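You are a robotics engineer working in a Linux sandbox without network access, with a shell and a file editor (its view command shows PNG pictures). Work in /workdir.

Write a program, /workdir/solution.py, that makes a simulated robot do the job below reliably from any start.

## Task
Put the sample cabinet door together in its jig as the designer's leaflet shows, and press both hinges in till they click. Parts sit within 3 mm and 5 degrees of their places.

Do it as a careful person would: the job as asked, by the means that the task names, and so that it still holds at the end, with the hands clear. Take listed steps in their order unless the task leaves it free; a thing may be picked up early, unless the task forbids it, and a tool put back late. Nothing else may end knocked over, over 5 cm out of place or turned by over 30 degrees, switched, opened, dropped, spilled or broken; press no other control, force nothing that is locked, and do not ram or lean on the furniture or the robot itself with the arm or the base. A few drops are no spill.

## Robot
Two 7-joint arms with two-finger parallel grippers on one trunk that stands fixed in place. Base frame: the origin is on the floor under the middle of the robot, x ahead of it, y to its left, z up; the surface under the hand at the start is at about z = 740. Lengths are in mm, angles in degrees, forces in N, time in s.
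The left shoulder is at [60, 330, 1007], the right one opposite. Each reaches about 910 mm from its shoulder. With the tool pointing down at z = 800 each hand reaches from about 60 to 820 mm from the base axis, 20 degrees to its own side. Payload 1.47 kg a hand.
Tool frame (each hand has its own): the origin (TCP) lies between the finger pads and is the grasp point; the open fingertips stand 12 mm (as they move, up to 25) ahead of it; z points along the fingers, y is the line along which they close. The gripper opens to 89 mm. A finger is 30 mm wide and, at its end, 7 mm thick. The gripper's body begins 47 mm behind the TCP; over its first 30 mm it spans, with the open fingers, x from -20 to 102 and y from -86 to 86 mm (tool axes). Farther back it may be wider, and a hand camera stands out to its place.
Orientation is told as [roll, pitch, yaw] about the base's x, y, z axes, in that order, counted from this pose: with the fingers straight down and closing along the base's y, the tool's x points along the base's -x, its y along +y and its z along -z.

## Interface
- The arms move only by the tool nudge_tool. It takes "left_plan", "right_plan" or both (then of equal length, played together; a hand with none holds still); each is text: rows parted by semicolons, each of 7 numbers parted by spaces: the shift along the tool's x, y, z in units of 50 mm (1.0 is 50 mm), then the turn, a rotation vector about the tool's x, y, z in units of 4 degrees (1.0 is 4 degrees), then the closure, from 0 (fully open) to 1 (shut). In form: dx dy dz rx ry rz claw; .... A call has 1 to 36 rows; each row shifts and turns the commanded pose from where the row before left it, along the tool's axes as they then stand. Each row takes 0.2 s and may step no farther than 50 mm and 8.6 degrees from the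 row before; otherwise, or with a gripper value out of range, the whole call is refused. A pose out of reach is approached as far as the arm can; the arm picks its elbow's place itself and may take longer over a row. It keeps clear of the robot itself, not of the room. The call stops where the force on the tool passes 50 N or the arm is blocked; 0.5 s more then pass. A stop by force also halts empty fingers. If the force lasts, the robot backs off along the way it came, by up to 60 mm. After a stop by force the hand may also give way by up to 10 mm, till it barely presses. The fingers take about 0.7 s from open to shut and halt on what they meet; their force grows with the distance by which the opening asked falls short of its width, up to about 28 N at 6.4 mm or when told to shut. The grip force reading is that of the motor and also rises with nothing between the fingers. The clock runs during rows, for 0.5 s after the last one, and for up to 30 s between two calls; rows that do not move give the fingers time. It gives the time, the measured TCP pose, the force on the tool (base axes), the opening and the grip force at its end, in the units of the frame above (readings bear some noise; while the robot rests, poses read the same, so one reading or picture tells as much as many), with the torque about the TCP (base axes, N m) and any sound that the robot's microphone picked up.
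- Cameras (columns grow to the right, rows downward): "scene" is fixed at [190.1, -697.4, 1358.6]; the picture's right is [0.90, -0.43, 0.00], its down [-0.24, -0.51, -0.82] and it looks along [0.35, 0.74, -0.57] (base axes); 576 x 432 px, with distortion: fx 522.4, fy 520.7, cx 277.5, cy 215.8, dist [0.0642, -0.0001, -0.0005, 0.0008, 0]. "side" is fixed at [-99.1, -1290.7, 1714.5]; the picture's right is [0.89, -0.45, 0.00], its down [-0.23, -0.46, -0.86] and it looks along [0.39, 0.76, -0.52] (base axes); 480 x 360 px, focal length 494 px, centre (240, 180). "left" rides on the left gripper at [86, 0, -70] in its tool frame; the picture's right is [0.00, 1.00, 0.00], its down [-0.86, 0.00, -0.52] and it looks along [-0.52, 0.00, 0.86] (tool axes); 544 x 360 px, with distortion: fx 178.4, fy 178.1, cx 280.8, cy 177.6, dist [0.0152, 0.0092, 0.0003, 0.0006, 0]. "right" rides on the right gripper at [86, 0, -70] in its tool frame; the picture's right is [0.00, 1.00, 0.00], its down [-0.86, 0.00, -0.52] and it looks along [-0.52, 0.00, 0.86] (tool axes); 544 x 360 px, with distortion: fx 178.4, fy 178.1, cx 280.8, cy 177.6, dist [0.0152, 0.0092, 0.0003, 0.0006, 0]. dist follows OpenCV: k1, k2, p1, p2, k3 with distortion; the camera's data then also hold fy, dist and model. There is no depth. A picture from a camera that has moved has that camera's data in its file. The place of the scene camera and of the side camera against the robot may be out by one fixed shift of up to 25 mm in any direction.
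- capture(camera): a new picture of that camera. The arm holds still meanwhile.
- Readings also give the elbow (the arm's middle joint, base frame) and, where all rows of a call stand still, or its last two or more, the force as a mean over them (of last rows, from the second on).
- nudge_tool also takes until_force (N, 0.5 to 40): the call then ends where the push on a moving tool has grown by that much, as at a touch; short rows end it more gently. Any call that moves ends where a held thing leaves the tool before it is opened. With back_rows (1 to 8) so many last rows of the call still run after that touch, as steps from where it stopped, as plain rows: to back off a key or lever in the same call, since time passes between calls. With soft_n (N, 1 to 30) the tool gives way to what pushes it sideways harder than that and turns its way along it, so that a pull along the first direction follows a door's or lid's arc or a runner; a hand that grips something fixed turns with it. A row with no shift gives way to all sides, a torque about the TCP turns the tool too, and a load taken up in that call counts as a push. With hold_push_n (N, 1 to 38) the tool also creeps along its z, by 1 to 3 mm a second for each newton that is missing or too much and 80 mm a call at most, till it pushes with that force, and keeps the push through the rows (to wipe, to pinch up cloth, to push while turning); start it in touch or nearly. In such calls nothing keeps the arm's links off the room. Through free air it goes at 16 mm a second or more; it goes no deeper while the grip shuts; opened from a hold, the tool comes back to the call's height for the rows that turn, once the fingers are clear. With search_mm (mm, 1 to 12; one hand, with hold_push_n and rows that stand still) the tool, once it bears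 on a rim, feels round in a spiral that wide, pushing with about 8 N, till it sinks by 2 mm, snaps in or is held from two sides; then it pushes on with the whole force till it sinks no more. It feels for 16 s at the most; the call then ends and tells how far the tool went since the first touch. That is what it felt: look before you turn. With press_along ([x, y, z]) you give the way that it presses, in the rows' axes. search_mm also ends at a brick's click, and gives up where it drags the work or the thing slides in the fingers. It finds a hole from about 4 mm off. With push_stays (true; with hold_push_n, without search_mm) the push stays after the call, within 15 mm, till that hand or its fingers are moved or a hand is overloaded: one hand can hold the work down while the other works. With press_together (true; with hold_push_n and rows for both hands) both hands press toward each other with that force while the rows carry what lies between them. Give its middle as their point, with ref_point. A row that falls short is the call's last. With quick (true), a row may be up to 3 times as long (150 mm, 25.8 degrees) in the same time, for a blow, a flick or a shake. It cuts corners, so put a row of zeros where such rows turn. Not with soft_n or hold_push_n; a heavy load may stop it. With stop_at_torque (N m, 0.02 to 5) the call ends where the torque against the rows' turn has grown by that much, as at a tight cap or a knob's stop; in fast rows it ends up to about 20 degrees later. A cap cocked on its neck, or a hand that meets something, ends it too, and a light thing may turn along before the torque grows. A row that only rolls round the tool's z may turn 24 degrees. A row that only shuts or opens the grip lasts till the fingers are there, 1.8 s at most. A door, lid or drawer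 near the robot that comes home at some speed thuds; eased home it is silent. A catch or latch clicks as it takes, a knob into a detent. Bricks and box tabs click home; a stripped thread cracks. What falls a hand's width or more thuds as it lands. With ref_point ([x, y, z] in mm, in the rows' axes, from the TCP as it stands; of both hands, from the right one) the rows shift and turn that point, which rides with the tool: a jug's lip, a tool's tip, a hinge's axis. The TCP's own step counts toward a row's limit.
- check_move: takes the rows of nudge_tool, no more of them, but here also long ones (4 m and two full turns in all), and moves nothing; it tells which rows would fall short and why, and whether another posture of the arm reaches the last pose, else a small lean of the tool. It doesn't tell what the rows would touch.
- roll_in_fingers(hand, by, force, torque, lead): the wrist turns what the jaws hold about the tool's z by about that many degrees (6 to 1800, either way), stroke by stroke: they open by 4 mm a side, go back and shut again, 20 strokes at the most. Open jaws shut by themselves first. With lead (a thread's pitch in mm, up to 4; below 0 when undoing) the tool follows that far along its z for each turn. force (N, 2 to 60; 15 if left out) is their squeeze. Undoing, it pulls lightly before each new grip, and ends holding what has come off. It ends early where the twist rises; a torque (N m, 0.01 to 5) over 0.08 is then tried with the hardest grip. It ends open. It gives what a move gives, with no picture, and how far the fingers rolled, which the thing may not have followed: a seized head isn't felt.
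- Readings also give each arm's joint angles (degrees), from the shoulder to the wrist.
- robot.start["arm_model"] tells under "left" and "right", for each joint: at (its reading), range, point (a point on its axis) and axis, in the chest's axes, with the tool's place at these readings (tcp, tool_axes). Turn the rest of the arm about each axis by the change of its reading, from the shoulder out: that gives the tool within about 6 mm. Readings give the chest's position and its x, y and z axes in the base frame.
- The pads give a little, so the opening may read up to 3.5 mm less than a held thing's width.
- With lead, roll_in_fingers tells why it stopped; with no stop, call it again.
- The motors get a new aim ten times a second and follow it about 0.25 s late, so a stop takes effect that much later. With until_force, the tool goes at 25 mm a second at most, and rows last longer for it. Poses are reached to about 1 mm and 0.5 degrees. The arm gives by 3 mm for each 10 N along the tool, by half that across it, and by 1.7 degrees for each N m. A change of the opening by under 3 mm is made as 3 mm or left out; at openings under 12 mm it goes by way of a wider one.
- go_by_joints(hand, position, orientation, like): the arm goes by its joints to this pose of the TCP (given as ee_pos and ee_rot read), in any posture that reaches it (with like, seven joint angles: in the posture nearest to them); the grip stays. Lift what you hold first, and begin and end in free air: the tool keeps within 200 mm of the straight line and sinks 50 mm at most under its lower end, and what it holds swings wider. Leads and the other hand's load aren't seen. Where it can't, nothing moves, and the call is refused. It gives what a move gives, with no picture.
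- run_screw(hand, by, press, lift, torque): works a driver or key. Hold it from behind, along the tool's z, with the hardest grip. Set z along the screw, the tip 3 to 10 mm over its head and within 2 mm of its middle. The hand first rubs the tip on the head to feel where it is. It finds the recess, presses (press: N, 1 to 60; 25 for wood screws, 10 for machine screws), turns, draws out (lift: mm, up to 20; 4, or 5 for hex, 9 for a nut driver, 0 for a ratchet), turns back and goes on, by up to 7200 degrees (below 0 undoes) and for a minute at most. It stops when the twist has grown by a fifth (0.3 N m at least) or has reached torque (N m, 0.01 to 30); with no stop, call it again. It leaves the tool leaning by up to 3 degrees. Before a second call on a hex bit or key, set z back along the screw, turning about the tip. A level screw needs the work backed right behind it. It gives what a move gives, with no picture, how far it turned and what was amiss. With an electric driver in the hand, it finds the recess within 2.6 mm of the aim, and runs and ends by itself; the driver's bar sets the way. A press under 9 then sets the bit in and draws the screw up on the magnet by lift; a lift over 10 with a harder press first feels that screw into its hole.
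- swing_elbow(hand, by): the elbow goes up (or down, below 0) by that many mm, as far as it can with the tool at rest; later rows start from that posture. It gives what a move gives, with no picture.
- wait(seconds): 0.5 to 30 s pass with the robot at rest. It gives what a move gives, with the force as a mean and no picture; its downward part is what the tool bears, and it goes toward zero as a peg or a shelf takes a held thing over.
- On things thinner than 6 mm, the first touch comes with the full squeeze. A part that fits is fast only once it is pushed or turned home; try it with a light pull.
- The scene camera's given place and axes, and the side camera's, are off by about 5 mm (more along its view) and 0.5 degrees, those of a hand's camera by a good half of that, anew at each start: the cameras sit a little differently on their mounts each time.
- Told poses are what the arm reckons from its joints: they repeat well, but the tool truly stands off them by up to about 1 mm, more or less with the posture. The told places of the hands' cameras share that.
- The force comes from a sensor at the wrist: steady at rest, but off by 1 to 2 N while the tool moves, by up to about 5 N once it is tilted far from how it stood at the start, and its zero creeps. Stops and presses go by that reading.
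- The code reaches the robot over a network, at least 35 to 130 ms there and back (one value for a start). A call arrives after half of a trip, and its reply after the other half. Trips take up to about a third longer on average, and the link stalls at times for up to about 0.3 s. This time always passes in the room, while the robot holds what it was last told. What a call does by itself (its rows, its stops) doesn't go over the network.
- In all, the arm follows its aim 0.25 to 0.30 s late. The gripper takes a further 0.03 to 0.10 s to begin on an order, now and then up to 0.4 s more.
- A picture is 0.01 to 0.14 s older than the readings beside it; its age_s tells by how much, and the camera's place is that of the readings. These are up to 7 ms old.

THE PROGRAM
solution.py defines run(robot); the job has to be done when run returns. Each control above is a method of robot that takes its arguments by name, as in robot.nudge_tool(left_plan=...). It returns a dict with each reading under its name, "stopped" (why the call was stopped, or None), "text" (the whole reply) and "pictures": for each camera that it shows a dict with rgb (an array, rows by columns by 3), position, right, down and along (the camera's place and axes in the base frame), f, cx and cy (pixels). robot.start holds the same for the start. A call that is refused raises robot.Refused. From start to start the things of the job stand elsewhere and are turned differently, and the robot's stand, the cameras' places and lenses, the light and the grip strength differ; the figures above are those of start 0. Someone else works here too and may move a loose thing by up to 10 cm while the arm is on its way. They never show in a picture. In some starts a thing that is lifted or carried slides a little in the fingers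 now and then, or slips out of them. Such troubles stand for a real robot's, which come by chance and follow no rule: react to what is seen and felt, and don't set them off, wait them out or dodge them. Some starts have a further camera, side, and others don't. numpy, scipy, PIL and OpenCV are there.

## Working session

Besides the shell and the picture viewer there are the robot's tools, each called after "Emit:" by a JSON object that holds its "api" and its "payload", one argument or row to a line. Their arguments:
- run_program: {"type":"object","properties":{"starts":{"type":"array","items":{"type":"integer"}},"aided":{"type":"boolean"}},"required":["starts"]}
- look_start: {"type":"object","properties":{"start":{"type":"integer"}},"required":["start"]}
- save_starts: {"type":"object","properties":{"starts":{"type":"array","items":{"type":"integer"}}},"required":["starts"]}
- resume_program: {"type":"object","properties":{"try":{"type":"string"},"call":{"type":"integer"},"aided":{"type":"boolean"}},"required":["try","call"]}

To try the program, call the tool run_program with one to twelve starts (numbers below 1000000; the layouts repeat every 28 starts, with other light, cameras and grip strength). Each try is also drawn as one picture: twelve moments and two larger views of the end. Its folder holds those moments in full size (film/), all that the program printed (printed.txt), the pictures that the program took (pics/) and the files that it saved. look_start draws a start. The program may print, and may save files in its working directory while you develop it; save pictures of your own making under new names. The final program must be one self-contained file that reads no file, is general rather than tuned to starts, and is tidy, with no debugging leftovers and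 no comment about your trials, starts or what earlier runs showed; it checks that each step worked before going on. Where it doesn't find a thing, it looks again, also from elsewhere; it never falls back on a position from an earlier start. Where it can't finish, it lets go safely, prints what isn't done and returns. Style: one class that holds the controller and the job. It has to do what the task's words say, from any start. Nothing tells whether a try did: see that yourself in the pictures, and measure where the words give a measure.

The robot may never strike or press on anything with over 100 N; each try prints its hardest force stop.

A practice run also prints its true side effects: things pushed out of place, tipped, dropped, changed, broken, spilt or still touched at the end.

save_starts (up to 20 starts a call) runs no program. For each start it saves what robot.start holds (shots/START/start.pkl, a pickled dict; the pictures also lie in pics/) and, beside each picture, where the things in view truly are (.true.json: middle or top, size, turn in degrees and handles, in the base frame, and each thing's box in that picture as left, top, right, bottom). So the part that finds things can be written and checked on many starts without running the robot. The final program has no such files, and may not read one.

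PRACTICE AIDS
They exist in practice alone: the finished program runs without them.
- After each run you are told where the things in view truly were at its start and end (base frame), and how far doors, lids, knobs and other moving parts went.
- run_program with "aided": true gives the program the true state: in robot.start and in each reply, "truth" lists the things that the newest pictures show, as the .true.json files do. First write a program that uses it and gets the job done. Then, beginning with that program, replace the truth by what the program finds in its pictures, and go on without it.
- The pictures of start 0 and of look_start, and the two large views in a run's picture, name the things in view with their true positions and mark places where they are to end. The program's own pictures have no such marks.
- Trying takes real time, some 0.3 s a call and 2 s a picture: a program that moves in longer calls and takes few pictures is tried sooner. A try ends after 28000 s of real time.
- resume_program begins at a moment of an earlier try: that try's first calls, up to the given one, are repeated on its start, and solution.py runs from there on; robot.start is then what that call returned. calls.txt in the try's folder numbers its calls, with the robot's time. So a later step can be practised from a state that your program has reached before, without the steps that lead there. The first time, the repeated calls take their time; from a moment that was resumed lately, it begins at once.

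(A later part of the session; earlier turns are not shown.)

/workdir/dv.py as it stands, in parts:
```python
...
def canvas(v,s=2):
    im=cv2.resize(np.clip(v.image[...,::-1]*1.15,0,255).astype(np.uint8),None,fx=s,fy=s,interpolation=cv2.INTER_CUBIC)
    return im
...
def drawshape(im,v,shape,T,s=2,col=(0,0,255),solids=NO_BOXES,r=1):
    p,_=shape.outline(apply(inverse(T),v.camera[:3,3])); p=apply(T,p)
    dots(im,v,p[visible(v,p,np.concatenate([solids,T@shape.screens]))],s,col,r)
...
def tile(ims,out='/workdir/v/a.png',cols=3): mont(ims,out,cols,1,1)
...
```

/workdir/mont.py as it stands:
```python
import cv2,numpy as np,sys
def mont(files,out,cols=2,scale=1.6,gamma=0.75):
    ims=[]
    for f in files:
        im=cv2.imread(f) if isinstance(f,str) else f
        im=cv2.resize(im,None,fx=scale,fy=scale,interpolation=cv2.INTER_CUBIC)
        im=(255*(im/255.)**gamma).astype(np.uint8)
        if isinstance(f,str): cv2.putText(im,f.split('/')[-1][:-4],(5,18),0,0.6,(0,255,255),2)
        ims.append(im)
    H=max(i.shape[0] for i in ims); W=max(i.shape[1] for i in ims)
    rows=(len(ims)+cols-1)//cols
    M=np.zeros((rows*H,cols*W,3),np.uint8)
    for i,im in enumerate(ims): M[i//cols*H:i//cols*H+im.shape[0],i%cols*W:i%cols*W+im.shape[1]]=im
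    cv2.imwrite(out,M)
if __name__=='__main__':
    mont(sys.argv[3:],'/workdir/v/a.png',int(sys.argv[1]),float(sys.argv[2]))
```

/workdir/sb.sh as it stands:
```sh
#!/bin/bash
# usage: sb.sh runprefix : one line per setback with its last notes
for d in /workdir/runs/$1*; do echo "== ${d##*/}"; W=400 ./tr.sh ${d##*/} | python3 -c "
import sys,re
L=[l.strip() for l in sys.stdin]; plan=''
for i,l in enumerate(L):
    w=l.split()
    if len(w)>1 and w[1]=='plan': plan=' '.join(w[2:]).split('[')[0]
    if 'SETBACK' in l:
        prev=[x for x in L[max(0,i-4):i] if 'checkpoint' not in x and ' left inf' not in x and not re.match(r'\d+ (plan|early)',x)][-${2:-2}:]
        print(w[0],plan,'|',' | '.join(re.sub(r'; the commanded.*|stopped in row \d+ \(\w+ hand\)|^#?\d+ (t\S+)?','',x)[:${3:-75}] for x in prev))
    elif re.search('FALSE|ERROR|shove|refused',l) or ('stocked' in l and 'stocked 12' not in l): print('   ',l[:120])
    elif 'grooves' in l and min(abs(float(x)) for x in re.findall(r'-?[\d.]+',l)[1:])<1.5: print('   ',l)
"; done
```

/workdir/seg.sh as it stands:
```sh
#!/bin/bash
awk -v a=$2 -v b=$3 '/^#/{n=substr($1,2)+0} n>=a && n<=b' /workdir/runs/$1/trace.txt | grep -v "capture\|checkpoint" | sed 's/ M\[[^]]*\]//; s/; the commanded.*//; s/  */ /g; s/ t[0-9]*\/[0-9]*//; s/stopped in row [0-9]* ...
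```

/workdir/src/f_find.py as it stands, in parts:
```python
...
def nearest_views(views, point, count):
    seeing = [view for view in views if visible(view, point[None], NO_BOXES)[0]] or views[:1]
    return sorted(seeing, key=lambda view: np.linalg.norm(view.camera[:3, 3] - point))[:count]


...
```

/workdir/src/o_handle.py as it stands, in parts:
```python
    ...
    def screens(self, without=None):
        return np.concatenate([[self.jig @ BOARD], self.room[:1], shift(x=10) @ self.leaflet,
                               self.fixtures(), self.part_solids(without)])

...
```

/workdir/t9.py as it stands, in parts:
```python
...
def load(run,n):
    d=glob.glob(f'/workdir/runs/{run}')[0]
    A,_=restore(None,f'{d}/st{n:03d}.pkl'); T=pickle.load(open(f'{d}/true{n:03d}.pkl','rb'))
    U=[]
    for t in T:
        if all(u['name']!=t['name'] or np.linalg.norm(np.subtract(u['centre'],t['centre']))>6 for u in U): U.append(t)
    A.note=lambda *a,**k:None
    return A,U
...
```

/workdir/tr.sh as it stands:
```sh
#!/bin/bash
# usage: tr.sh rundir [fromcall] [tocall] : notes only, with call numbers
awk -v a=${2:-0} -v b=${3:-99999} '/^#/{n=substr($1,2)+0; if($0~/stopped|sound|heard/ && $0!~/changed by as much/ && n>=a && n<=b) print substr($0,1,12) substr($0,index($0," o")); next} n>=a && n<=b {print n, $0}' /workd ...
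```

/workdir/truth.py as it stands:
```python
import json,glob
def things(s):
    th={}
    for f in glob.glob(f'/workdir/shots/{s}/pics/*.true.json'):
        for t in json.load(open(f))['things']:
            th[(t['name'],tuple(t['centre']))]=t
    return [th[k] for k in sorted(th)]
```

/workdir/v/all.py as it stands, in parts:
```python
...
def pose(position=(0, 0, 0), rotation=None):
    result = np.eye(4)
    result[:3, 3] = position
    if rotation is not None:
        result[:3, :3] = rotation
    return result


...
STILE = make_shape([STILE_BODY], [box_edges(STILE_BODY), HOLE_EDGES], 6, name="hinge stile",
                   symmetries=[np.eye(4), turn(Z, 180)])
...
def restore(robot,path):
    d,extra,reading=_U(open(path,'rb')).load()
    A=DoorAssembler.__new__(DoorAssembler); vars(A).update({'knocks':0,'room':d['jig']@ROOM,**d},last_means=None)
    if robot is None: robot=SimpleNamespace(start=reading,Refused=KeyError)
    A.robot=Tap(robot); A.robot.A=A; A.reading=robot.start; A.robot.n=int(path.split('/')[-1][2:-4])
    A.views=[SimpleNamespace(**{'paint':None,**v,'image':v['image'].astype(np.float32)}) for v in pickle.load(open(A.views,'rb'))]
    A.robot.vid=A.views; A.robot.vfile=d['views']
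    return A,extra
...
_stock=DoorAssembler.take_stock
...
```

Emit:
{"api": "run_program", "payload": {
  "starts": [81,73,56,115,116,118,119,121],
  "aided": true
}}

```text
start 81: the program ran to its end; ended at 900 s after 574 calls; force stops 0; side effects: none; picture: runs/048_start81/film.png
truly, at the start (base frame, mm): end rail middle [698.0, -188.0, 760.0], turned -36.0 degrees; middle rail middle [760.0, -203.0, 760.0], turned 166.0 degrees; end rail middle [689.0, -65.0, 760.0], turned 52.0 degrees; beadboard slat middle [485.0, 280.0, 769.0], turned -90.0 degrees; beadboard slat middle [593.0, 280.0, 769.0], turned -90.0 degrees; beadboard slat middle [755.0, 280.0, 769.0], turned -90.0 degrees; beadboard slat middle [539.0, 280.0, 769.0], turned -90.0 degrees; beadboard slat middle [647.0, 280.0, 769.0], turned -90.0 degrees; beadboard slat middle [701.0, 280.0, 769.0], turned -90.0 degrees; hinge stile middle [476.0, -59.0, 771.0], turned -83.0 degrees; barrel hinge middle [615.0, -409.0, 756.0], turned 93.0 degrees; barrel hinge middle [641.0, -323.0, 756.0], turned 133.0 degrees; knob stile middle [600.0, -30.0, 771.0], turned -90.0 degrees; door kit board middle [625.0, -30.0, 756.0], turned -90.0 degrees
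truly, at the end (base frame, mm): end rail middle [616.0, -207.0, 847.0], turned 90.0 degrees; middle rail middle [616.0, -30.0, 847.0], turned -90.0 degrees; end rail middle [616.0, 147.0, 847.0], turned -90.0 degrees; beadboard slat middle [616.0, 59.0, 846.0], turned -90.0 degrees; beadboard slat middle [616.0, 60.0, 806.0], turned -90.0 degrees; beadboard slat middle [615.0, 59.0, 886.0], turned -90.0 degrees; beadboard slat middle [616.0, -119.0, 886.0], turned -90.0 degrees; beadboard slat middle [616.0, -118.0, 846.0], turned -90.0 degrees; beadboard slat middle [615.0, -118.0, 806.0], turned -90.0 degrees; hinge stile middle [616.0, -30.0, 923.0], turned -90.0 degrees; barrel hinge middle [616.0, -160.0, 947.0], turned -106.0 degrees; barrel hinge middle [616.0, 100.0, 947.0], turned 177.0 degrees
truly, parts that move: drink can ring pull turns from 0 (shut) to 100 (open) degrees: -0 at the start, -0 to -0 on the way, -0 at the end
The door is assembled.

start 73: the program ran to its end; ended at 996 s after 645 calls; force stops 0; side effects: none; picture: runs/048_start73/film.png
truly, at the start (base frame, mm): end rail middle [512.0, -323.0, 760.0], turned 101.0 degrees; middle rail middle [757.0, -102.0, 768.0], turned 140.0 degrees; end rail middle [786.0, -326.0, 760.0], turned 102.0 degrees; beadboard slat middle [535.0, 330.0, 769.0], turned -90.0 degrees; beadboard slat middle [643.0, 330.0, 769.0], turned -90.0 degrees; beadboard slat middle [805.0, 330.0, 769.0], turned -90.0 degrees; beadboard slat middle [589.0, 330.0, 769.0], turned -90.0 degrees; beadboard slat middle [697.0, 330.0, 769.0], turned -90.0 degrees; beadboard slat middle [751.0, 330.0, 769.0], turned -90.0 degrees; hinge stile middle [545.0, 20.0, 771.0], turned -89.0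 degrees; barrel hinge middle [757.0, -140.0, 756.0], turned -14.0 degrees; barrel hinge middle [589.0, -285.0, 756.0], turned 179.0 degrees
truly, at the end (base frame, mm): end rail middle [665.0, -157.0, 847.0], turned 90.0 degrees; middle rail middle [665.0, 20.0, 847.0], turned 90.0 degrees; end rail middle [665.0, 198.0, 847.0], turned -90.0 degrees; beadboard slat middle [665.0, 110.0, 806.0], turned -90.0 degrees; beadboard slat middle [665.0, 109.0, 846.0], turned -90.0 degrees; beadboard slat middle [665.0, 109.0, 886.0], turned -90.0 degrees; beadboard slat middle [665.0, -68.0, 806.0], turned 90.0 degrees; beadboard slat middle [665.0, -68.0, 886.0], turned -90.0 degrees; beadboard slat middle [665.0, -68.0, 846.0], turned 90.0 degrees; hinge stile middle [665.0, 21.0, 923.0], turned -90.0 degrees; barrel hinge middle [665.0, -109.0, 947.0], turned 169.0 degrees; barrel hinge middle [665.0, 151.0, 947.0], turned -170.0 degrees
truly, parts that move: drink can ring pull turns from 0 (shut) to 100 (open) degrees: -0 at the start, -0 to -0 on the way, -0 at the end
The door is assembled.

start 56: the program ran to its end; ended at 827 s after 577 calls; force stops 0; side effects: none; picture: runs/048_start56/film.png
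truly, at the start (base frame, mm): end rail middle [760.0, -153.0, 760.0], turned 153.0 degrees; middle rail middle [749.0, -63.0, 760.0], turned 85.0 degrees; end rail middle [570.0, -304.0, 760.0], turned -171.0 degrees; beadboard slat middle [485.0, 330.0, 769.0], turned -90.0 degrees; beadboard slat middle [593.0, 330.0, 769.0], turned -90.0 degrees; beadboard slat middle [755.0, 330.0, 769.0], turned -90.0 degrees; beadboard slat middle [539.0, 330.0, 769.0], turned -90.0 degrees; beadboard slat middle [647.0, 330.0, 769.0], turned -90.0 degrees; beadboard slat middle [701.0, 330.0, 769.0], turned -90.0 degrees; hinge stile middle [480.0, -7.0, 771.0], turned -99.0 degrees; barrel hinge middle [677.0, -102.0, 756.0], turned -145.0 degrees; barrel hinge middle [662.0, -266.0, 756.0], turned 55.0 degrees; knob stile middle [600.0, 20.0, 771.0], turned -90.0 degrees; door kit board middle [625.0, 20.0, 756.0], turned -90.0 degrees
truly, at the end (base frame, mm): end rail middle [615.0, 198.0, 847.0], turned -90.0 degrees; middle rail middle [616.0, 20.0, 847.0], turned -90.0 degrees; end rail middle [616.0, -157.0, 847.0], turned 90.0 degrees; beadboard slat middle [615.0, 109.0, 846.0], turned -90.0 degrees; beadboard slat middle [615.0, 108.0, 806.0], turned -90.0 degrees; beadboard slat middle [615.0, 108.0, 886.0], turned -90.0 degrees; beadboard slat middle [615.0, -69.0, 886.0], turned -90.0 degrees; beadboard slat middle [616.0, -69.0, 846.0], turned -90.0 degrees; beadboard slat middle [616.0, -68.0, 806.0], turned -90.0 degrees; hinge stile middle [615.0, 20.0, 923.0], turned -90.0 degrees; barrel hinge middle [615.0, -110.0, 947.0], turned 180.0 degrees; barrel hinge middle [616.0, 150.0, 947.0], turned 169.0 degrees
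truly, parts that move: drink can ring pull turns from 0 (shut) to 100 (open) degrees: -0 at the start, -0 to -0 on the way, -0 at the end
The door is assembled.

start 115: the program ran to its end; ended at 856 s after 567 calls; force stops 0; side effects: none; picture: runs/048_start115/film.png
truly, at the start (base frame, mm): end rail middle [801.0, -250.0, 760.0], turned 17.0 degrees; middle rail middle [559.0, -300.0, 760.0], turned 18.0 degrees; end rail middle [799.0, -82.0, 760.0], turned -5.0 degrees; beadboard slat middle [485.0, 280.0, 769.0], turned -90.0 degrees; beadboard slat middle [593.0, 280.0, 769.0], turned -90.0 degrees; beadboard slat middle [755.0, 280.0, 769.0], turned -90.0 degrees; beadboard slat middle [539.0, 280.0, 769.0], turned -90.0 degrees; beadboard slat middle [647.0, 280.0, 769.0], turned -90.0 degrees; beadboard slat middle [701.0, 280.0, 769.0], turned -90.0 degrees; hinge stile middle [495.0, -30.0, 771.0], turned -89.0 degrees; barrel hinge middle [538.0, -458.0, 747.0], turned 55.0 degrees; barrel hinge middle [724.0, -381.0, 756.0], turned 128.0 degrees; knob stile middle [600.0, -30.0, 771.0], turned -90.0 degrees; door kit board middle [625.0, -30.0, 756.0], turned -90.0 degrees
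truly, at the end (base frame, mm): end rail middle [615.0, 148.0, 847.0], turned -90.0 degrees; middle rail middle [615.0, -30.0, 847.0], turned -89.0 degrees; end rail middle [615.0, -208.0, 847.0], turned 90.0 degrees; beadboard slat middle [615.0, 58.0, 846.0], turned -90.0 degrees; beadboard slat middle [615.0, 60.0, 806.0], turned -90.0 degrees; beadboard slat middle [615.0, 58.0, 886.0], turned -90.0 degrees; beadboard slat middle [615.0, -120.0, 886.0], turned 90.0 degrees; beadboard slat middle [616.0, -118.0, 846.0], turned -90.0 degrees; beadboard slat middle [615.0, -120.0, 806.0], turned -90.0 degrees; hinge stile middle [615.0, -30.0, 923.0], turned -90.0 degrees; barrel hinge middle [615.0, -160.0, 947.0], turned -87.0 degrees; barrel hinge middle [615.0, 100.0, 947.0], turned 168.0 degrees
truly, parts that move: drink can ring pull turns from 0 (shut) to 100 (open) degrees: -0 at the start, -0 to -0 on the way, -0 at the end
The door is assembled.

start 116: the program ran to its end; ended at 1002 s after 625 calls; force stops 0; side effects: none; picture: runs/048_start116/film.png
truly, at the start (base frame, mm): end rail middle [652.0, -324.0, 760.0], turned 75.0 degrees; middle rail middle [679.0, -41.0, 760.0], turned 118.0 degrees; end rail middle [686.0, -243.0, 760.0], turned -144.0 degrees; beadboard slat middle [385.0, 330.0, 769.0], turned -90.0 degrees; beadboard slat middle [493.0, 330.0, 769.0], turned -90.0 degrees; beadboard slat middle [655.0, 330.0, 769.0], turned -90.0 degrees; beadboard slat middle [439.0, 330.0, 769.0], turned -90.0 degrees; beadboard slat middle [547.0, 330.0, 769.0], turned -90.0 degrees; beadboard slat middle [601.0, 330.0, 769.0], turned -90.0 degrees; hinge stile middle [395.0, 20.0, 771.0], turned -89.0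 degrees; barrel hinge middle [408.0, -381.0, 747.0], turned 178.0 degrees; barrel hinge middle [599.0, -40.0, 756.0], turned -73.0 degrees; knob stile middle [500.0, 20.0, 771.0], turned -90.0 degrees; door kit board middle [525.0, 20.0, 756.0], turned -90.0 degrees
truly, at the end (base frame, mm): end rail middle [515.0, -158.0, 847.0], turned 90.0 degrees; middle rail middle [515.0, 19.0, 847.0], turned -90.0 degrees; end rail middle [515.0, 197.0, 847.0], turned -90.0 degrees; beadboard slat middle [515.0, 108.0, 886.0], turned -90.0 degrees; beadboard slat middle [515.0, 108.0, 846.0], turned -90.0 degrees; beadboard slat middle [515.0, 107.0, 806.0], turned -90.0 degrees; beadboard slat middle [515.0, -69.0, 886.0], turned -90.0 degrees; beadboard slat middle [515.0, -70.0, 846.0], turned -90.0 degrees; beadboard slat middle [515.0, -70.0, 806.0], turned -90.0 degrees; hinge stile middle [515.0, 20.0, 923.0], turned -90.0 degrees; barrel hinge middle [515.0, -110.0, 947.0], turned -168.0 degrees; barrel hinge middle [515.0, 150.0, 947.0], turned -146.0 degrees; drink can ring pull middle [553.0, -623.0, 1024.0], turned to -0.0 degrees (shut 0.0, open 100.0)
truly, parts that move: drink can ring pull turns from 0 (shut) to 100 (open) degrees: -0 at the start, -0 to -0 on the way, -0 at the end
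The door is assembled.

start 118: the program ran to its end; ended at 872 s after 614 calls; force stops 0; side effects: none; picture: runs/048_start118/film.png
truly, at the start (base frame, mm): end rail middle [512.0, -364.0, 771.0], turned -103.0 degrees; middle rail middle [685.0, -103.0, 760.0], turned -96.0 degrees; end rail middle [712.0, -222.0, 760.0], turned 26.0 degrees; beadboard slat middle [435.0, 330.0, 769.0], turned -90.0 degrees; beadboard slat middle [543.0, 330.0, 769.0], turned -90.0 degrees; beadboard slat middle [705.0, 330.0, 769.0], turned -90.0 degrees; beadboard slat middle [489.0, 330.0, 769.0], turned -90.0 degrees; beadboard slat middle [597.0, 330.0, 769.0], turned -90.0 degrees; beadboard slat middle [651.0, 330.0, 769.0], turned -90.0 degrees; hinge stile middle [445.0, 20.0, 771.0], turned -89.0 degrees; barrel hinge middle [721.0, -315.0, 756.0], turned -112.0 degrees; barrel hinge middle [643.0, -381.0, 747.0], turned -94.0 degrees; knob stile middle [550.0, 20.0, 771.0], turned -90.0 degrees; door kit board middle [575.0, 20.0, 756.0], turned -90.0 degrees
truly, at the end (base frame, mm): end rail middle [565.0, 197.0, 847.0], turned -90.0 degrees; middle rail middle [565.0, 20.0, 847.0], turned 90.0 degrees; end rail middle [565.0, -158.0, 847.0], turned 90.0 degrees; beadboard slat middle [565.0, 109.0, 886.0], turned -90.0 degrees; beadboard slat middle [565.0, 108.0, 846.0], turned -90.0 degrees; beadboard slat middle [565.0, 109.0, 806.0], turned -90.0 degrees; beadboard slat middle [565.0, -69.0, 886.0], turned -90.0 degrees; beadboard slat middle [565.0, -69.0, 846.0], turned -90.0 degrees; beadboard slat middle [565.0, -68.0, 806.0], turned -90.0 degrees; hinge stile middle [565.0, 20.0, 923.0], turned -90.0 degrees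; barrel hinge middle [565.0, 150.0, 947.0], turned 169.0 degrees; barrel hinge middle [565.0, -110.0, 947.0], turned 146.0 degrees
truly, parts that move: drink can ring pull turns from 0 (shut) to 100 (open) degrees: -0 at the start, -0 to -0 on the way, -0 at the end
The door is assembled.

start 119: the program ran to its end; ended at 2773 s after 1519 calls; force stops 0; side effects: none; picture: runs/048_start119/film.png
truly, at the start (base frame, mm): end rail middle [674.0, -153.0, 760.0], turned 173.0 degrees; middle rail middle [593.0, -128.0, 799.0], turned -89.0 degrees; end rail middle [735.0, -301.0, 760.0], turned 142.0 degrees; beadboard slat middle [435.0, 330.0, 769.0], turned -90.0 degrees; beadboard slat middle [543.0, 330.0, 769.0], turned -90.0 degrees; beadboard slat middle [705.0, 330.0, 769.0], turned -90.0 degrees; beadboard slat middle [489.0, 330.0, 769.0], turned -90.0 degrees; beadboard slat middle [597.0, 330.0, 769.0], turned -90.0 degrees; beadboard slat middle [651.0, 330.0, 769.0], turned -90.0 degrees; hinge stile middle [445.0, 20.0, 771.0], turned -89.0 degrees; barrel hinge middle [547.0, -286.0, 756.0], turned 148.0 degrees; barrel hinge middle [680.0, -56.0, 756.0], turned 148.0 degrees; knob stile middle [550.0, 20.0, 771.0], turned -90.0 degrees; door kit board middle [575.0, 20.0, 756.0], turned -90.0 degrees
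truly, at the end (base frame, mm): end rail middle [565.0, -157.0, 847.0], turned 90.0 degrees; middle rail middle [565.0, 21.0, 847.0], turned 90.0 degrees; end rail middle [566.0, 198.0, 847.0], turned -90.0 degrees; beadboard slat middle [566.0, 109.0, 886.0], turned -90.0 degrees; beadboard slat middle [566.0, 109.0, 846.0], turned -90.0 degrees; beadboard slat middle [566.0, 109.0, 806.0], turned -90.0 degrees; beadboard slat middle [565.0, -67.0, 886.0], turned -90.0 degrees; beadboard slat middle [565.0, -68.0, 846.0], turned -90.0 degrees; beadboard slat middle [565.0, -67.0, 806.0], turned -90.0 degrees; hinge stile middle [401.0, 0.0, 760.0], turned -124.0 degrees; barrel hinge middle [547.0, -286.0, 756.0], turned 148.0 degrees; barrel hinge middle [680.0, -56.0, 756.0], turned 148.0 degrees
truly, parts that move: drink can ring pull turns from 0 (shut) to 100 (open) degrees: -0 at the start, -0 to -0 on the way, -0 at the end
Not in place: the hinge stile, the left hinge, the right hinge

start 121: the program ran to its end; ended at 1735 s after 1015 calls; force stops 0; side effects: none; picture: runs/048_start121/film.png
truly, at the start (base frame, mm): end rail middle [690.0, -260.0, 760.0], turned 70.0 degrees; middle rail middle [649.0, -160.0, 760.0], turned 15.0 degrees; end rail middle [700.0, -103.0, 760.0], turned -3.0 degrees; beadboard slat middle [385.0, 280.0, 769.0], turned -90.0 degrees; beadboard slat middle [493.0, 280.0, 769.0], turned -90.0 degrees; beadboard slat middle [655.0, 280.0, 769.0], turned -90.0 degrees; beadboard slat middle [439.0, 280.0, 769.0], turned -90.0 degrees; beadboard slat middle [547.0, 280.0, 769.0], turned -90.0 degrees; beadboard slat middle [601.0, 280.0, 769.0], turned -90.0 degrees; hinge stile middle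 [395.0, -30.0, 771.0], turned -89.0 degrees; barrel hinge middle [582.0, -311.0, 756.0], turned -20.0 degrees; barrel hinge middle [351.0, -332.0, 756.0], turned 36.0 degrees; knob stile middle [500.0, -30.0, 771.0], turned -90.0 degrees; door kit board middle [525.0, -30.0, 756.0], turned -90.0 degrees
truly, at the end (base frame, mm): end rail middle [516.0, -207.0, 847.0], turned 90.0 degrees; middle rail middle [516.0, -30.0, 847.0], turned -90.0 degrees; end rail middle [516.0, 148.0, 847.0], turned -89.0 degrees; beadboard slat middle [516.0, 59.0, 886.0], turned -90.0 degrees; beadboard slat middle [516.0, 59.0, 846.0], turned -90.0 degrees; beadboard slat middle [516.0, 58.0, 806.0], turned -90.0 degrees; beadboard slat middle [516.0, -119.0, 886.0], turned -90.0 degrees; beadboard slat middle [516.0, -119.0, 846.0], turned -90.0 degrees; beadboard slat middle [516.0, -118.0, 806.0], turned -90.0 degrees; hinge stile middle [516.0, -30.0, 923.0], turned -90.0 degrees; barrel hinge middle [516.0, -160.0, 947.0], turned 169.0 degrees; barrel hinge middle [516.0, 100.0, 947.0], turned -169.0 degrees
The door is assembled.
```

```bash
cd /workdir; ./sb.sh 048 2 90
```

```text
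== 048_start115
== 048_start116
441 right hinge the left hinge 5.10  | pick 40.00 1.00 [0.92 -1. 0. ] -0.78 | pick 0 0.95 [1.06 -1.03 0. ] -1.54
== 048_start118
== 048_start119
429 left hinge stile the hinge stile 1.33  | pick 0 1.00 [0.02 0.23 1.69] -0.08 |  o0.0 [35 18 3 105 3 67 125] dq 6 db 17 stopped (left hand): the held thing left the tool
    481 FALSE hinge stile [407. 75. 760.] 58.72
    486 shove push hinge stile [25.98 -15. 0. ] left
489  | shove push hinge stile [25.98 -15. 0. ] left
    539 FALSE hinge stile [433. 57. 761.] 45.80
    544 shove drag hinge stile [-0. -55. 0.] left
553  | press -1.08 [-0.3 0. 0.6] | press -2.08 [-2.1 1.2 4.9]
    604 FALSE hinge stile [436. 23. 761.] 63.04
    611 shove push hinge stile [7.76 28.98 0. ] left
613  | shove push hinge stile [7.76 28.98 0. ] left
    663 FALSE hinge stile [436. 23. 761.] 63.05
    668 shove drag hinge stile [7.76 -28.98 0. ] left
677  | press -0.57 [-0.2 -0.2 -0.1] | press -2.07 [-1.5 1.1 3.9]
    730 FALSE hinge stile [444. -3. 761.] 63.68
    733 shove push hinge stile [-14.24 53.13 0. ] right
736  | shove push hinge stile [-14.24 53.13 0. ] right
    788 FALSE hinge stile [424. 6. 760.] 61.36
    791 shove drag hinge stile [15. 25.98 0. ] left
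800  | press -1.68 [0. -0.2 0.2] | press -1.78 [-2.1 1.9 6.4]
    855 FALSE hinge stile [424. 7. 760.] 62.58
    862 shove push hinge stile [7.76 28.98 0. ] left
864  | shove push hinge stile [7.76 28.98 0. ] left
    915 FALSE hinge stile [417. -58. 762.] 3.53
    918 shove drag hinge stile [0. 55. 0.] right
928  | press -3.60 [0.3 -0.2 -0.2] | press -4.00 [-2.3 -2.4 6.7]
    979 FALSE hinge stile [424. 55. 761.] 56.37
    983 shove push hinge stile [15. -25.98 0. ] left
986  | shove push hinge stile [15. -25.98 0. ] left
    1037 FALSE hinge stile [441. 45. 761.] 53.36
    1042 shove drag hinge stile [-20.71 -77.27 0. ] left
1052  | press -2.63 [-0.2 0.3 2.1] | press -2.63 [-1.3 1.9 7.9]
    1105 FALSE hinge stile [407. -91. 761.] 8.73
    1109 shove push hinge stile [0. 80. 0.] right
1112  | shove push hinge stile [0. 80. 0.] right
    1162 FALSE hinge stile [388. -128. 762.] 51.74
    1167 shove drag hinge stile [27.5 47.63 0. ] right
1177  | press -3.72 [0.2 0.1 0.8] | press -3.82 [-2.2 -1.4 7.3]
    1226 FALSE hinge stile [413. -86. 761.] 48.06
    1231 shove push hinge stile [0. 80. 0.] right
1234  | shove push hinge stile [0. 80. 0.] right
    1285 FALSE hinge stile [415. -39. 762.] 8.06
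    1290 shove drag hinge stile [-15. 25.98 0. ] right
1300  | press -3.42 [0.2 -0.2 0.1] | press -3.52 [-2.1 -2.3 6.9]
    1350 FALSE hinge stile [385. -53. 762.] 51.23
    1355 shove push hinge stile [0. 55. 0.] right
1358  | shove push hinge stile [0. 55. 0.] right
    1414 FALSE hinge stile [433. 45. 763.] 55.00
1414  | 
    1467 FALSE hinge stile [434. 47. 762.] 57.81
1467  | 
    1517 FALSE hinge stile [433. 45. 762.] 54.96
== 048_start121
494 right hinge None 9.42  | pick 40.00 0.81 [-0.85 -1.89 0. ] -0.41 | pick 0 0.78 [-1.06 -2. 0. ] -0.03
578 right hinge None 11.08  | pick 40.00 0.87 [-0.38 -1.89 0. ] -0.51 | pick 0 0.90 [-0.42 -1.8 0. ] -0.68
658 right hinge None 11.35  | pick 40.00 0.76 [0.71 -1.47 0. ] -0.38 | pick 0 0.65 [1.01 -1.21 0. ] -0.44
    725 shove push hinge [-0. -80. 0.] right
727 right hinge None 12.47  | examine -1 0.72 [2. 0.] | shove push hinge [-0. -80. 0.] right
805 right hinge None 9.38  | pick 40.00 0.80 [-0.38 -1.58 0. ] 0.01 | pick 0 0.78 [-0.39 -1.54 0. ] 0.02
879 right hinge None 10.58  | pick 40.00 0.82 [-0.63 -1.42 0. ] -0.80 | pick 0 0.86 [-0.63 -1.36 0. ] -0.99
== 048_start56
== 048_start73
    39 stocked 11 17s
== 048_start81
```

View /workdir/runs/048_start119/film.png

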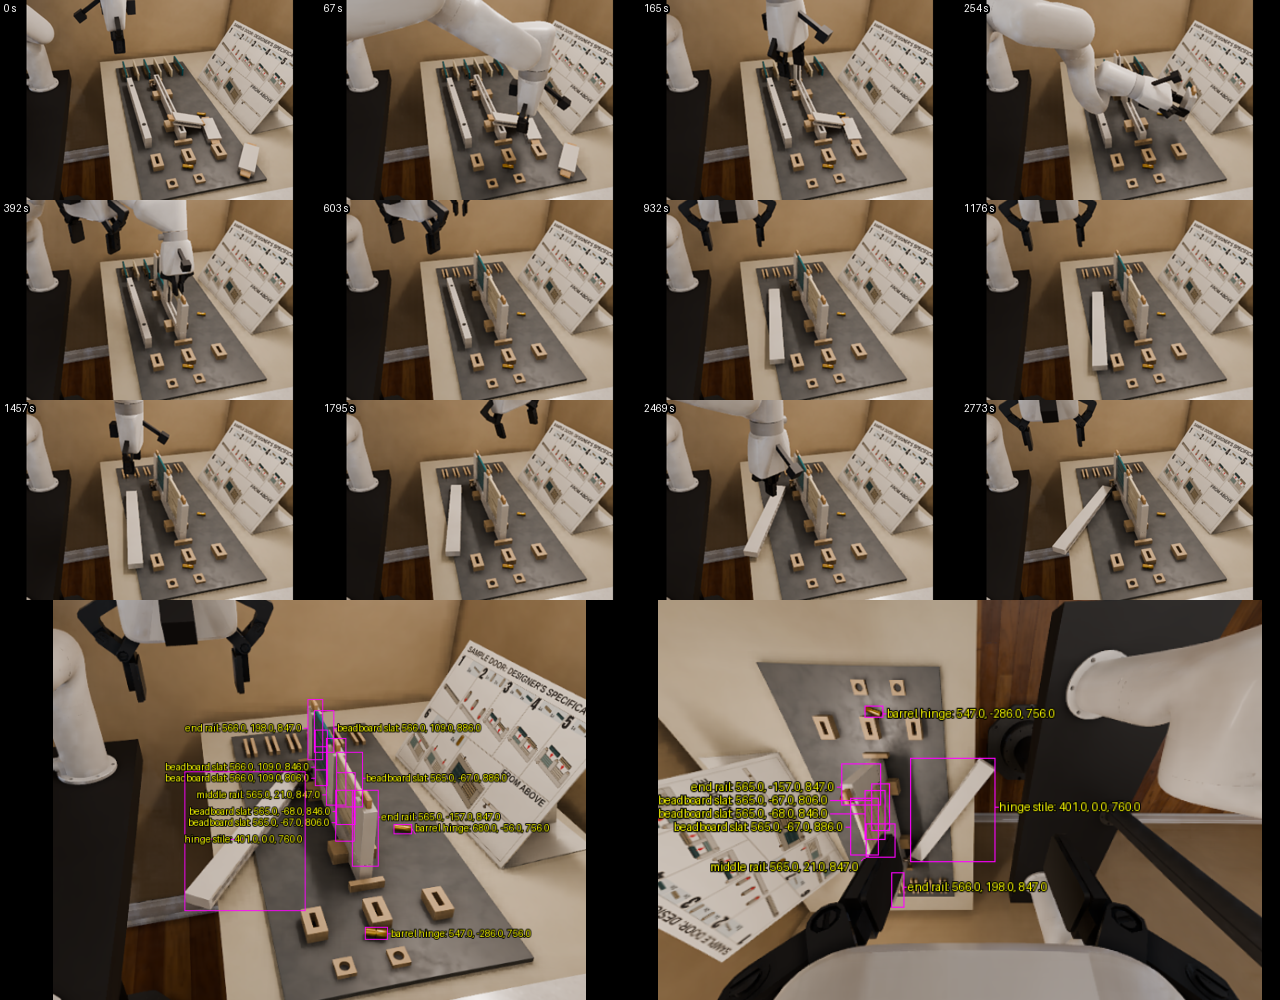

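```bash
cd /workdir; cat > t32.py <<'E'
exec(open('dv.py').read())
import sys
ims=[]
f=sys.argv[1]
A,_=restore(None,f)
A.note=lambda *a,**k:None
_stock(A,A.views)
p=[p for p in A.parts if p.shape is STILE][0]
sol=A.screens(p)
near=nearest_views(A.views,p.pose[:3,3],6)
print(p.pose)
print([t for t in pickle.load(open(f.replace('/st4','/true4'),'rb')) if t['name']=='hinge stile'])
for v in near:
    im=canvas(v,1); drawshape(im,v,STILE,p.pose,1,solids=sol,r=0); ims.append(im)
tile(ims,cols=3)
E
python3 t32.py runs/048_start119/st481.pkl; ./seg.sh 048_start119 418 431 | cut -c1-220
```

```text
[[ -0.     0.02   1.   407.13]
 [ -0.     1.    -0.02  74.14]
 [ -1.    -0.    -0.   759.97]
 [  0.     0.     0.     1.  ]]
[{'name': 'hinge stile', 'centre': [406.0, 16.0, 760.0], 'size': [400.0, 22.0, 45.0], 'yaw': -91.0, 'tilt': 90, 'foot_top_z': [749.0, 771.0]}]
#418 go_by left p[433.9, 140.3, 1035.4] F[-0.5, 0.2, -0.3] o33.9 [ 26 -11 1 118 0 74 5] dq 2 db 3 
#419 go_by left p[451.2, 76.4, 955.2] F[-0.5, 0.5, -0.2] o33.9 [ 25 0 8 119 0 61 68] dq 8 db 10 
#420 go_by left p[444.5, 19.4, 868.0] F[-0.2, 0.4, -0.3] o33.9 [ 37 12 2 120 -1 49 130] dq 2 db 2 
 > pick 40.00 1.00 [-0.07 0.06 1.65] -0.05
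#422 nudge left u6 p[444.3, 19.2, 830.1] F[-0.2, 0.5, -0.6] o33.9
 > pick 0 1.00 [0.02 0.23 1.69] -0.08
#424 nudge left u6 p[444.4, 19.1, 790.3] F[-0.3, 0.5, -0.4] o33.9
#425 nudge left p[444.2, 19.2, 790.1] F[-0.4, 0.5, -0.3] o22.1
#426 nudge left u12 p[444.8, 19.6, 850.4] F[-0.3, 0.5, -2.4] o22.1
#427 go_by left p[447.2, 10.3, 892.9] F[-0.6, 0.5, -0.6] o0.0 [ 35 18 3 105 3 67 125] dq 6 db 17 stopped (left hand): the held thing left the tool
 > left inf
#428 nudge left p[447.0, 10.8, 892.1] F[-0.5, 0.1, -0.5] o33.9
#429 nudge left u6 p[456.6, 7.7, 946.8] F[-0.3, 0.0, -0.5] o33.9
 > SETBACK
#430 nudge left u6 p[433.7, 7.5, 969.1] F[-0.3, 0.1, -0.5] o33.9
#431 nudge left p[433.9, 7.5, 969.3] F[-0.3, 0.1, -0.6] o88.3
```

View /workdir/v/a.png

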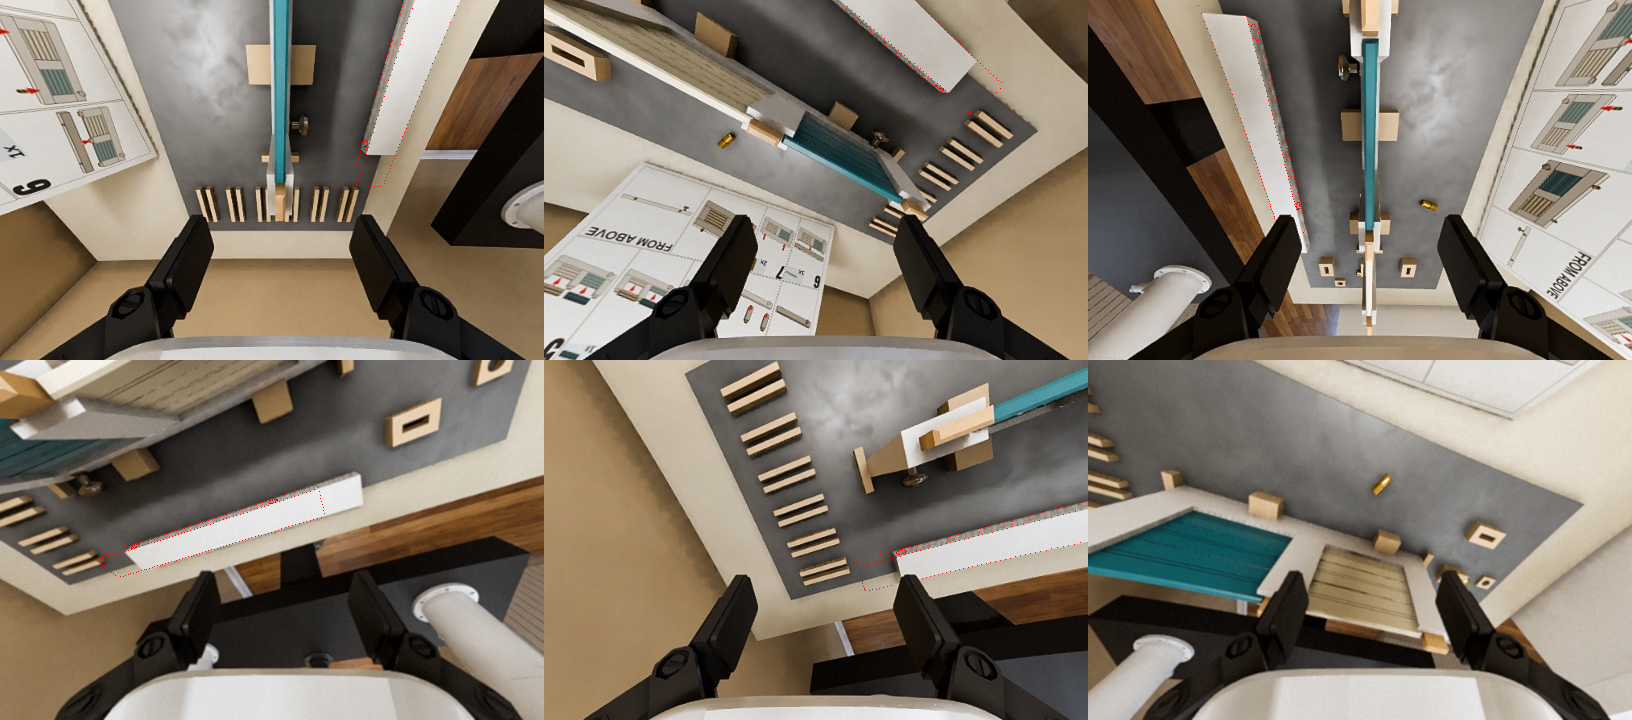

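```bash
cd /workdir && cat src/d_vision.py; sed -n 1,144p src/c_arm.py | grep -n "gripper_boxes\|def fingertip" -A22 | head -70
```

```text
# --------------------------------------------------------------------------------------- seeing

# The outline of one open finger as its hand's camera sees it, in the tool's frame.
FINGER_OUTLINE = np.array([
    ((-14.1, 44.4, -20), (-14.1, 44.4, 7)), ((-11, 44.4, 9.8), (11, 44.4, 9.8)),
    ((14, 47.4, 11.2), (14, 50.9, 11.2)), ((15, 52.1, 2), (15, 52.1, 9)),
    ((12, 55.2, -22), (12, 55.2, -2))])


def make_view(picture, hand, tool, mount, opening):
    """A hand camera's picture, with the boxes of the gripper that stands in it."""
    image = np.asarray(picture["rgb"], np.float32)
    return SimpleNamespace(
        hand=hand, paint=None, image=image * np.float32(200 / np.percentile(image.max(2), 97)),
        tool=tool, camera=tool @ mount, gripper=tool @ gripper_boxes(opening)[:-2],
        focal=np.array([picture["f"], picture.get("fy", picture["f"])]),
        centre=np.array([picture["cx"], picture["cy"]]),
        distortion=np.array(picture.get("dist", np.zeros(5)), float))


def project(view, points):
    """The pixels of points; those behind or far beside the camera fall outside the picture."""
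    local = (points - view.camera[:3, 3]) @ view.camera[:3, :3]
    depth = local[..., 2].clip(1e-3)
    x, y = (local[..., 0] / depth).clip(-3, 3), (local[..., 1] / depth).clip(-3, 3)
    k1, k2, p1, p2, k3 = view.distortion
    square = x * x + y * y
    radial = 1 + square * (k1 + square * (k2 + square * k3))
    return view.centre + view.focal * np.stack([
        x * radial + 2 * p1 * x * y + p2 * (square + 2 * x * x),
        y * radial + 2 * p2 * x * y + p1 * (square + 2 * y * y)], -1)


def undistort(view, pixels):
    """Pixels as points on the plane one unit ahead of the camera."""
    matrix = np.array([(view.focal[0], 0, view.centre[0]), (0, view.focal[1], view.centre[1]), Z])
    pixels = np.asarray(pixels, float).reshape(-1, 1, 2)
    return cv2.undistortPoints(pixels, matrix, view.distortion).reshape(-1, 2)


def rays(view, pixels):
    flat = undistort(view, pixels)
    return unit(np.c_[flat, np.ones(len(flat))] @ view.camera[:3, :3].T)


def colours(view, pixels):
    grid = np.asarray(pixels, np.float32).reshape(len(pixels), -1, 2)
    values = cv2.remap(view.image, grid, None, cv2.INTER_CUBIC, borderMode=cv2.BORDER_REPLICATE)
    return values.reshape(pixels.shape[:-1] + (3,))


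def visible(view, points, solids):
    """Which points the picture shows, with the solids and the gripper in the way."""
    pixels = project(view, points)
    seen = ((pixels > 3) & (pixels < np.array(view.image.shape[1::-1]) - 4)).all(1)
    eye = view.camera[:3, 3]
    seen[seen] = ~hidden(eye, points[seen], view.gripper, grow=1.0)
    seen[seen] = ~hidden(eye, points[seen], solids, grow=-0.25)
    return seen


def edge_matches(view, points, tangents, reach):
    """Searches the picture across each model edge, up to reach pixels either way.

    Gives the pixels that each point moves across its edge per mm along the base's axes, and the
    offsets and weights of the three strongest edges found there. In a view with a paint, only
    edges that have this colour on one side count.
    """
    pixels = project(view, points[:, None] + np.r_[np.zeros((1, 3)), np.eye(3) * 0.1])
    slopes = (pixels[:, 1:] - pixels[:, :1]) / 0.1
    along = unit(np.einsum("ni,nij->nj", tangents, slopes))
    across = along[:, ::-1] * (1, -1)
    steps = np.arange(-reach - 1.5, reach + 1.51, 0.5)
    strips = colours(view, pixels[:, 0, None, None] + steps[:, None] * across[:, None, None]
                     + np.array([-1.5, 0, 1.5])[:, None, None] * along[:, None, None])
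    profile = strips.mean(1)
    rise = (profile[:, 4:] + profile[:, 3:-1] - profile[:, 1:-3] - profile[:, :-4]) / 3
    slant = np.linalg.norm(strips[:, 2, 2:-2] - strips[:, 0, 2:-2], axis=-1) / 3
    strength = np.linalg.norm(rise, axis=-1)
    before, middle, after = strength[:, :-2], strength[:, 1:-1], strength[:, 2:]
    peaks = np.where((middle > before) & (middle >= after), middle - 1.5 * slant[:, 1:-1], 0)
    if view.paint is not None:
        painted = (warmth(profile) / warmth(view.paint) > 0.5) & (profile[..., 1] > 0.6 * view.paint[1])
        peaks = peaks * (painted[:, :-6] | painted[:, 6:])
    offsets = steps[3:-3] + 0.25 * (before - after) / np.minimum(before - 2 * middle + after, -1e-6)
    best = np.argsort(-peaks, axis=1)[:, :3]
    peaks = (np.take_along_axis(peaks, best, 1) - 2).clip(0)
    offsets = np.where(peaks > 0, np.take_along_axis(offsets, best, 1), 99)
    return np.einsum("nij,nj->ni", slopes, across), offsets, peaks / (peaks + 10)


def twist_slopes(frame, points, slopes):
    """How the edge offsets change with a twist of the frame that carries the points."""
    moment = np.cross(points - frame[:3, 3], slopes)
    return np.c_[slopes @ frame[:3, :3], moment @ frame[:3, :3]]


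def robust_step(design, offsets, weights, spread, prior_step, prior_sigma):
    """The change that lays most model edges on picture edges, narrowing in from the spread."""
    step = np.zeros(design.shape[1])
    for sigma in spread * np.array([1, 1, 0.7, 0.5, 0.5]):
        misses = offsets - (design @ step)[:, None]
        belief = weights * np.exp(-0.5 * (misses / sigma) ** 2)
        belief *= weights / (belief.sum(1, keepdims=True) + 0.1) / (1 + sigma ** 2)
        information = design.T @ (design * belief.sum(1)[:, None]) + np.diag(prior_sigma ** -2.0)
        pull = design.T @ (belief * misses).sum(1) + (prior_step - step) / prior_sigma ** 2
        step += np.linalg.solve(information, pull)
    return step


def shape_matches(view, shape, frame, solids, reach):
    """The shape's edge points that the view shows, and their matches in it."""
    points, tangents = shape.outline(apply(inverse(frame), view.camera[:3, 3]))
    points, tangents = apply(frame, points), tangents @ frame[:3, :3].T
    seen = visible(view, points, np.concatenate([solids, frame @ shape.screens]))
    if seen.sum() < 3:
        return np.zeros((0, 3)), np.zeros((0, 3)), np.zeros((0, 3)), np.zeros((0, 3))
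    return (points[seen], *edge_matches(view, points[seen], tangents[seen], reach))


def fit_pose(views, shape, frame, solids, slack=(20, 20), reaches=(8, 4, 2, 2)):
    """Lays the shape on the pictures' edges. Slack is how far (mm, degrees) it may be off."""
    start = frame
    sigma = np.r_[np.broadcast_to(slack[0], 3), np.radians(np.broadcast_to(slack[1], 3))]
    for reach in reaches:
        matches = [shape_matches(view, shape, frame, solids, reach) for view in views]
        points, slopes, offsets, weights = map(np.concatenate, zip(*matches))
        frame = twisted(frame, robust_step(twist_slopes(frame, points, slopes), offsets, weights,
                                           reach / 2, twist_between(frame, start), sigma))
    return frame


def support(views, shape, frame, solids, tolerance=1.0):
    """The share of the shape's visible edge points that lie on edges, and their number."""
    matches = [shape_matches(view, shape, frame, solids, 2) for view in views]
    _, _, offsets, weights = map(np.concatenate, zip(*matches))
    hits = ((np.abs(offsets) < tolerance) * (2 * weights).clip(0, 1)).max(1, initial=0)
    return hits.sum() / max(len(hits), 20), len(hits)


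def calibrate(views, shape, frame, solids):
    """Fits a fixed shape together with the way each hand's camera sits on its mount.

    The shape settles how the cameras are turned, the open fingers how they are shifted.
    """
    mounts, start = dict.fromkeys(HANDS, CAMERA_MOUNT), frame
    fingers, directions = edge_samples(np.r_[FINGER_OUTLINE, FINGER_OUTLINE * (1, -1, 1)], 3)
    sigma = np.r_[[20, 20, 2], np.radians([0.1, 0.1, 3]), np.tile([3] * 3 + [0.005] * 3, 2)]
    for stage, reach in enumerate((8, 6, 4, 6, 4, 3, 2, 2)):
        rows = []
        for view in views:
            view.camera = view.tool @ mounts[view.hand]
            matches = [(1, *shape_matches(view, shape, frame, solids, reach))]
            if stage > 2:
                points = apply(view.tool, fingers)
                matches.append((0, points, *edge_matches(
                    view, points, directions @ view.tool[:3, :3].T, reach)))
            for on_shape, points, slopes, offsets, weights in matches:
                mount = -twist_slopes(view.camera, points, slopes)
                rows.append((np.hstack([on_shape * twist_slopes(frame, points, slopes)]
                                       + [mount * (hand == view.hand) for hand in HANDS]),
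                             offsets, weights))
        back = [twist_between(frame, start)] + [
            twist_between(mounts[hand], CAMERA_MOUNT) for hand in HANDS]
        step = robust_step(*map(np.concatenate, zip(*rows)), reach / 2, np.concatenate(back), sigma)
        frame = twisted(frame, step[:6])
        for hand, twist in zip(HANDS, step[6:].reshape(2, 6)):
            mounts[hand] = twisted(mounts[hand], twist)
    for view in views:
        view.camera = view.tool @ mounts[view.hand]
    return frame, mounts


def plan_view(view, frame, x_range, y_range, step):
    """The picture laid on the frame's xy plane, rows along x, and where it covers that plane."""
    x, y = np.meshgrid(np.arange(*x_range, step), np.arange(*y_range, step), indexing="ij")
    points = apply(frame, np.stack([x, y, np.zeros(x.shape)], -1).reshape(-1, 3))
    image = colours(view, project(view, points).reshape(x.shape + (2,)))
    return image, visible(view, points, NO_BOXES).reshape(x.shape)
21:def fingertip(opening):
22-    """How far the fingertips stand ahead of the TCP."""
23-    return np.sqrt(55.0 ** 2 - (opening / 2 - 9) ** 2) - 29.9
24-
25-
26:def gripper_boxes(opening):
27-    """The gripper in its tool frame: the two pads first, the camera last."""
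28-    gap, tip = opening / 2, fingertip(opening)
29-    fingers = [((-15, 15), (gap, gap + 7), (tip - 38, tip)),
30-               ((-12, 12), (gap + 5, gap + 9.5), (tip - 38, tip - 9)),
31-               ((-15, 15), (gap - 1, gap + 21), (tip - 62, tip - 36)),
32-               ((-9, 9), (gap + 10, gap + 32), (tip - 70, tip - 52)),
33-               ((-9, 9), (40, 52 + 0.77 * gap), (-90, tip - 63))]
34-    solids = [box(x, np.multiply(side, y), z) for x, y, z in fingers for side in (-1, 1)]
35-    return np.array(solids + [
36-        box(21, 50, (-80, -47)), box(31, 50, (-115, -80)), box(38, 48, (-150, -115)),
37-        box((-59, -30), 16, (-135, -87)), box((30, 85), 7, (-140, -85)),
38-        CAMERA_MOUNT @ box(14, 13, (-28, 0))])
39-
40-
41-def gripper_sweep(first, last):
42-    """The room that the gripper needs while its opening goes from one width to another."""
43-    openings = np.linspace(first, last, 2 + int(abs(last - first) / 30))
44:    return np.concatenate([gripper_boxes(opening)[:10] for opening in openings[1:]] + [gripper_boxes(first)])
45-
46-
47-def arm_model(told, chest, mirrored):
48-    axes = unit(told["axis"])
49-    cross = np.swapaxes(np.cross(axes[:, None], np.eye(3)), 1, 2)
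50-    left, _, right = np.linalg.svd(np.transpose(told["tool_axes"]))
51-    arm = SimpleNamespace(
52-        at=np.array(told["at"]), range=np.array(told["range"]), axes=axes, cross=cross,
53-        points=np.add(told["point"], chest), tool=pose(np.add(told["tcp"], chest), left @ right),
54-        sign=-1.0 if mirrored else 1.0, ball_links=LINK_BALLS[:, 0].astype(int))
55-    upright = link_frames(arm, np.zeros((1, 7)))[0, arm.ball_links]
56-    middles = arm.points[0] + LINK_BALLS[:, 1:4] * (1, arm.sign, 1)
57-    arm.balls = np.einsum("bij,bj->bi", inverse(upright), np.c_[middles, np.ones(len(middles))])
58-    return arm
59-
60-
61-def link_frames(arm, joints):
62-    """For each posture, how the base and each of the seven links has moved from the told one."""
63-    angles = np.radians(joints - arm.at)[..., None, None]
64-    rotations = (np.eye(3) + np.sin(angles) * arm.cross
65-                 + (1 - np.cos(angles)) * (arm.cross @ arm.cross))
66-    frames = np.tile(np.eye(4), (len(joints), 8, 1, 1))
```

```bash
cd /workdir && python3 final.py && cp solution.py v/final_049.py && rm -rf v/src_049 && cp -r src v/src_049
```

```text
LEFT 523 def make_shape(solids, edges, spacing, **details):
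LEFT 527 "outline": lambda eye: samples, **details})
2525 lines; over 120: [] over 110: 5
```

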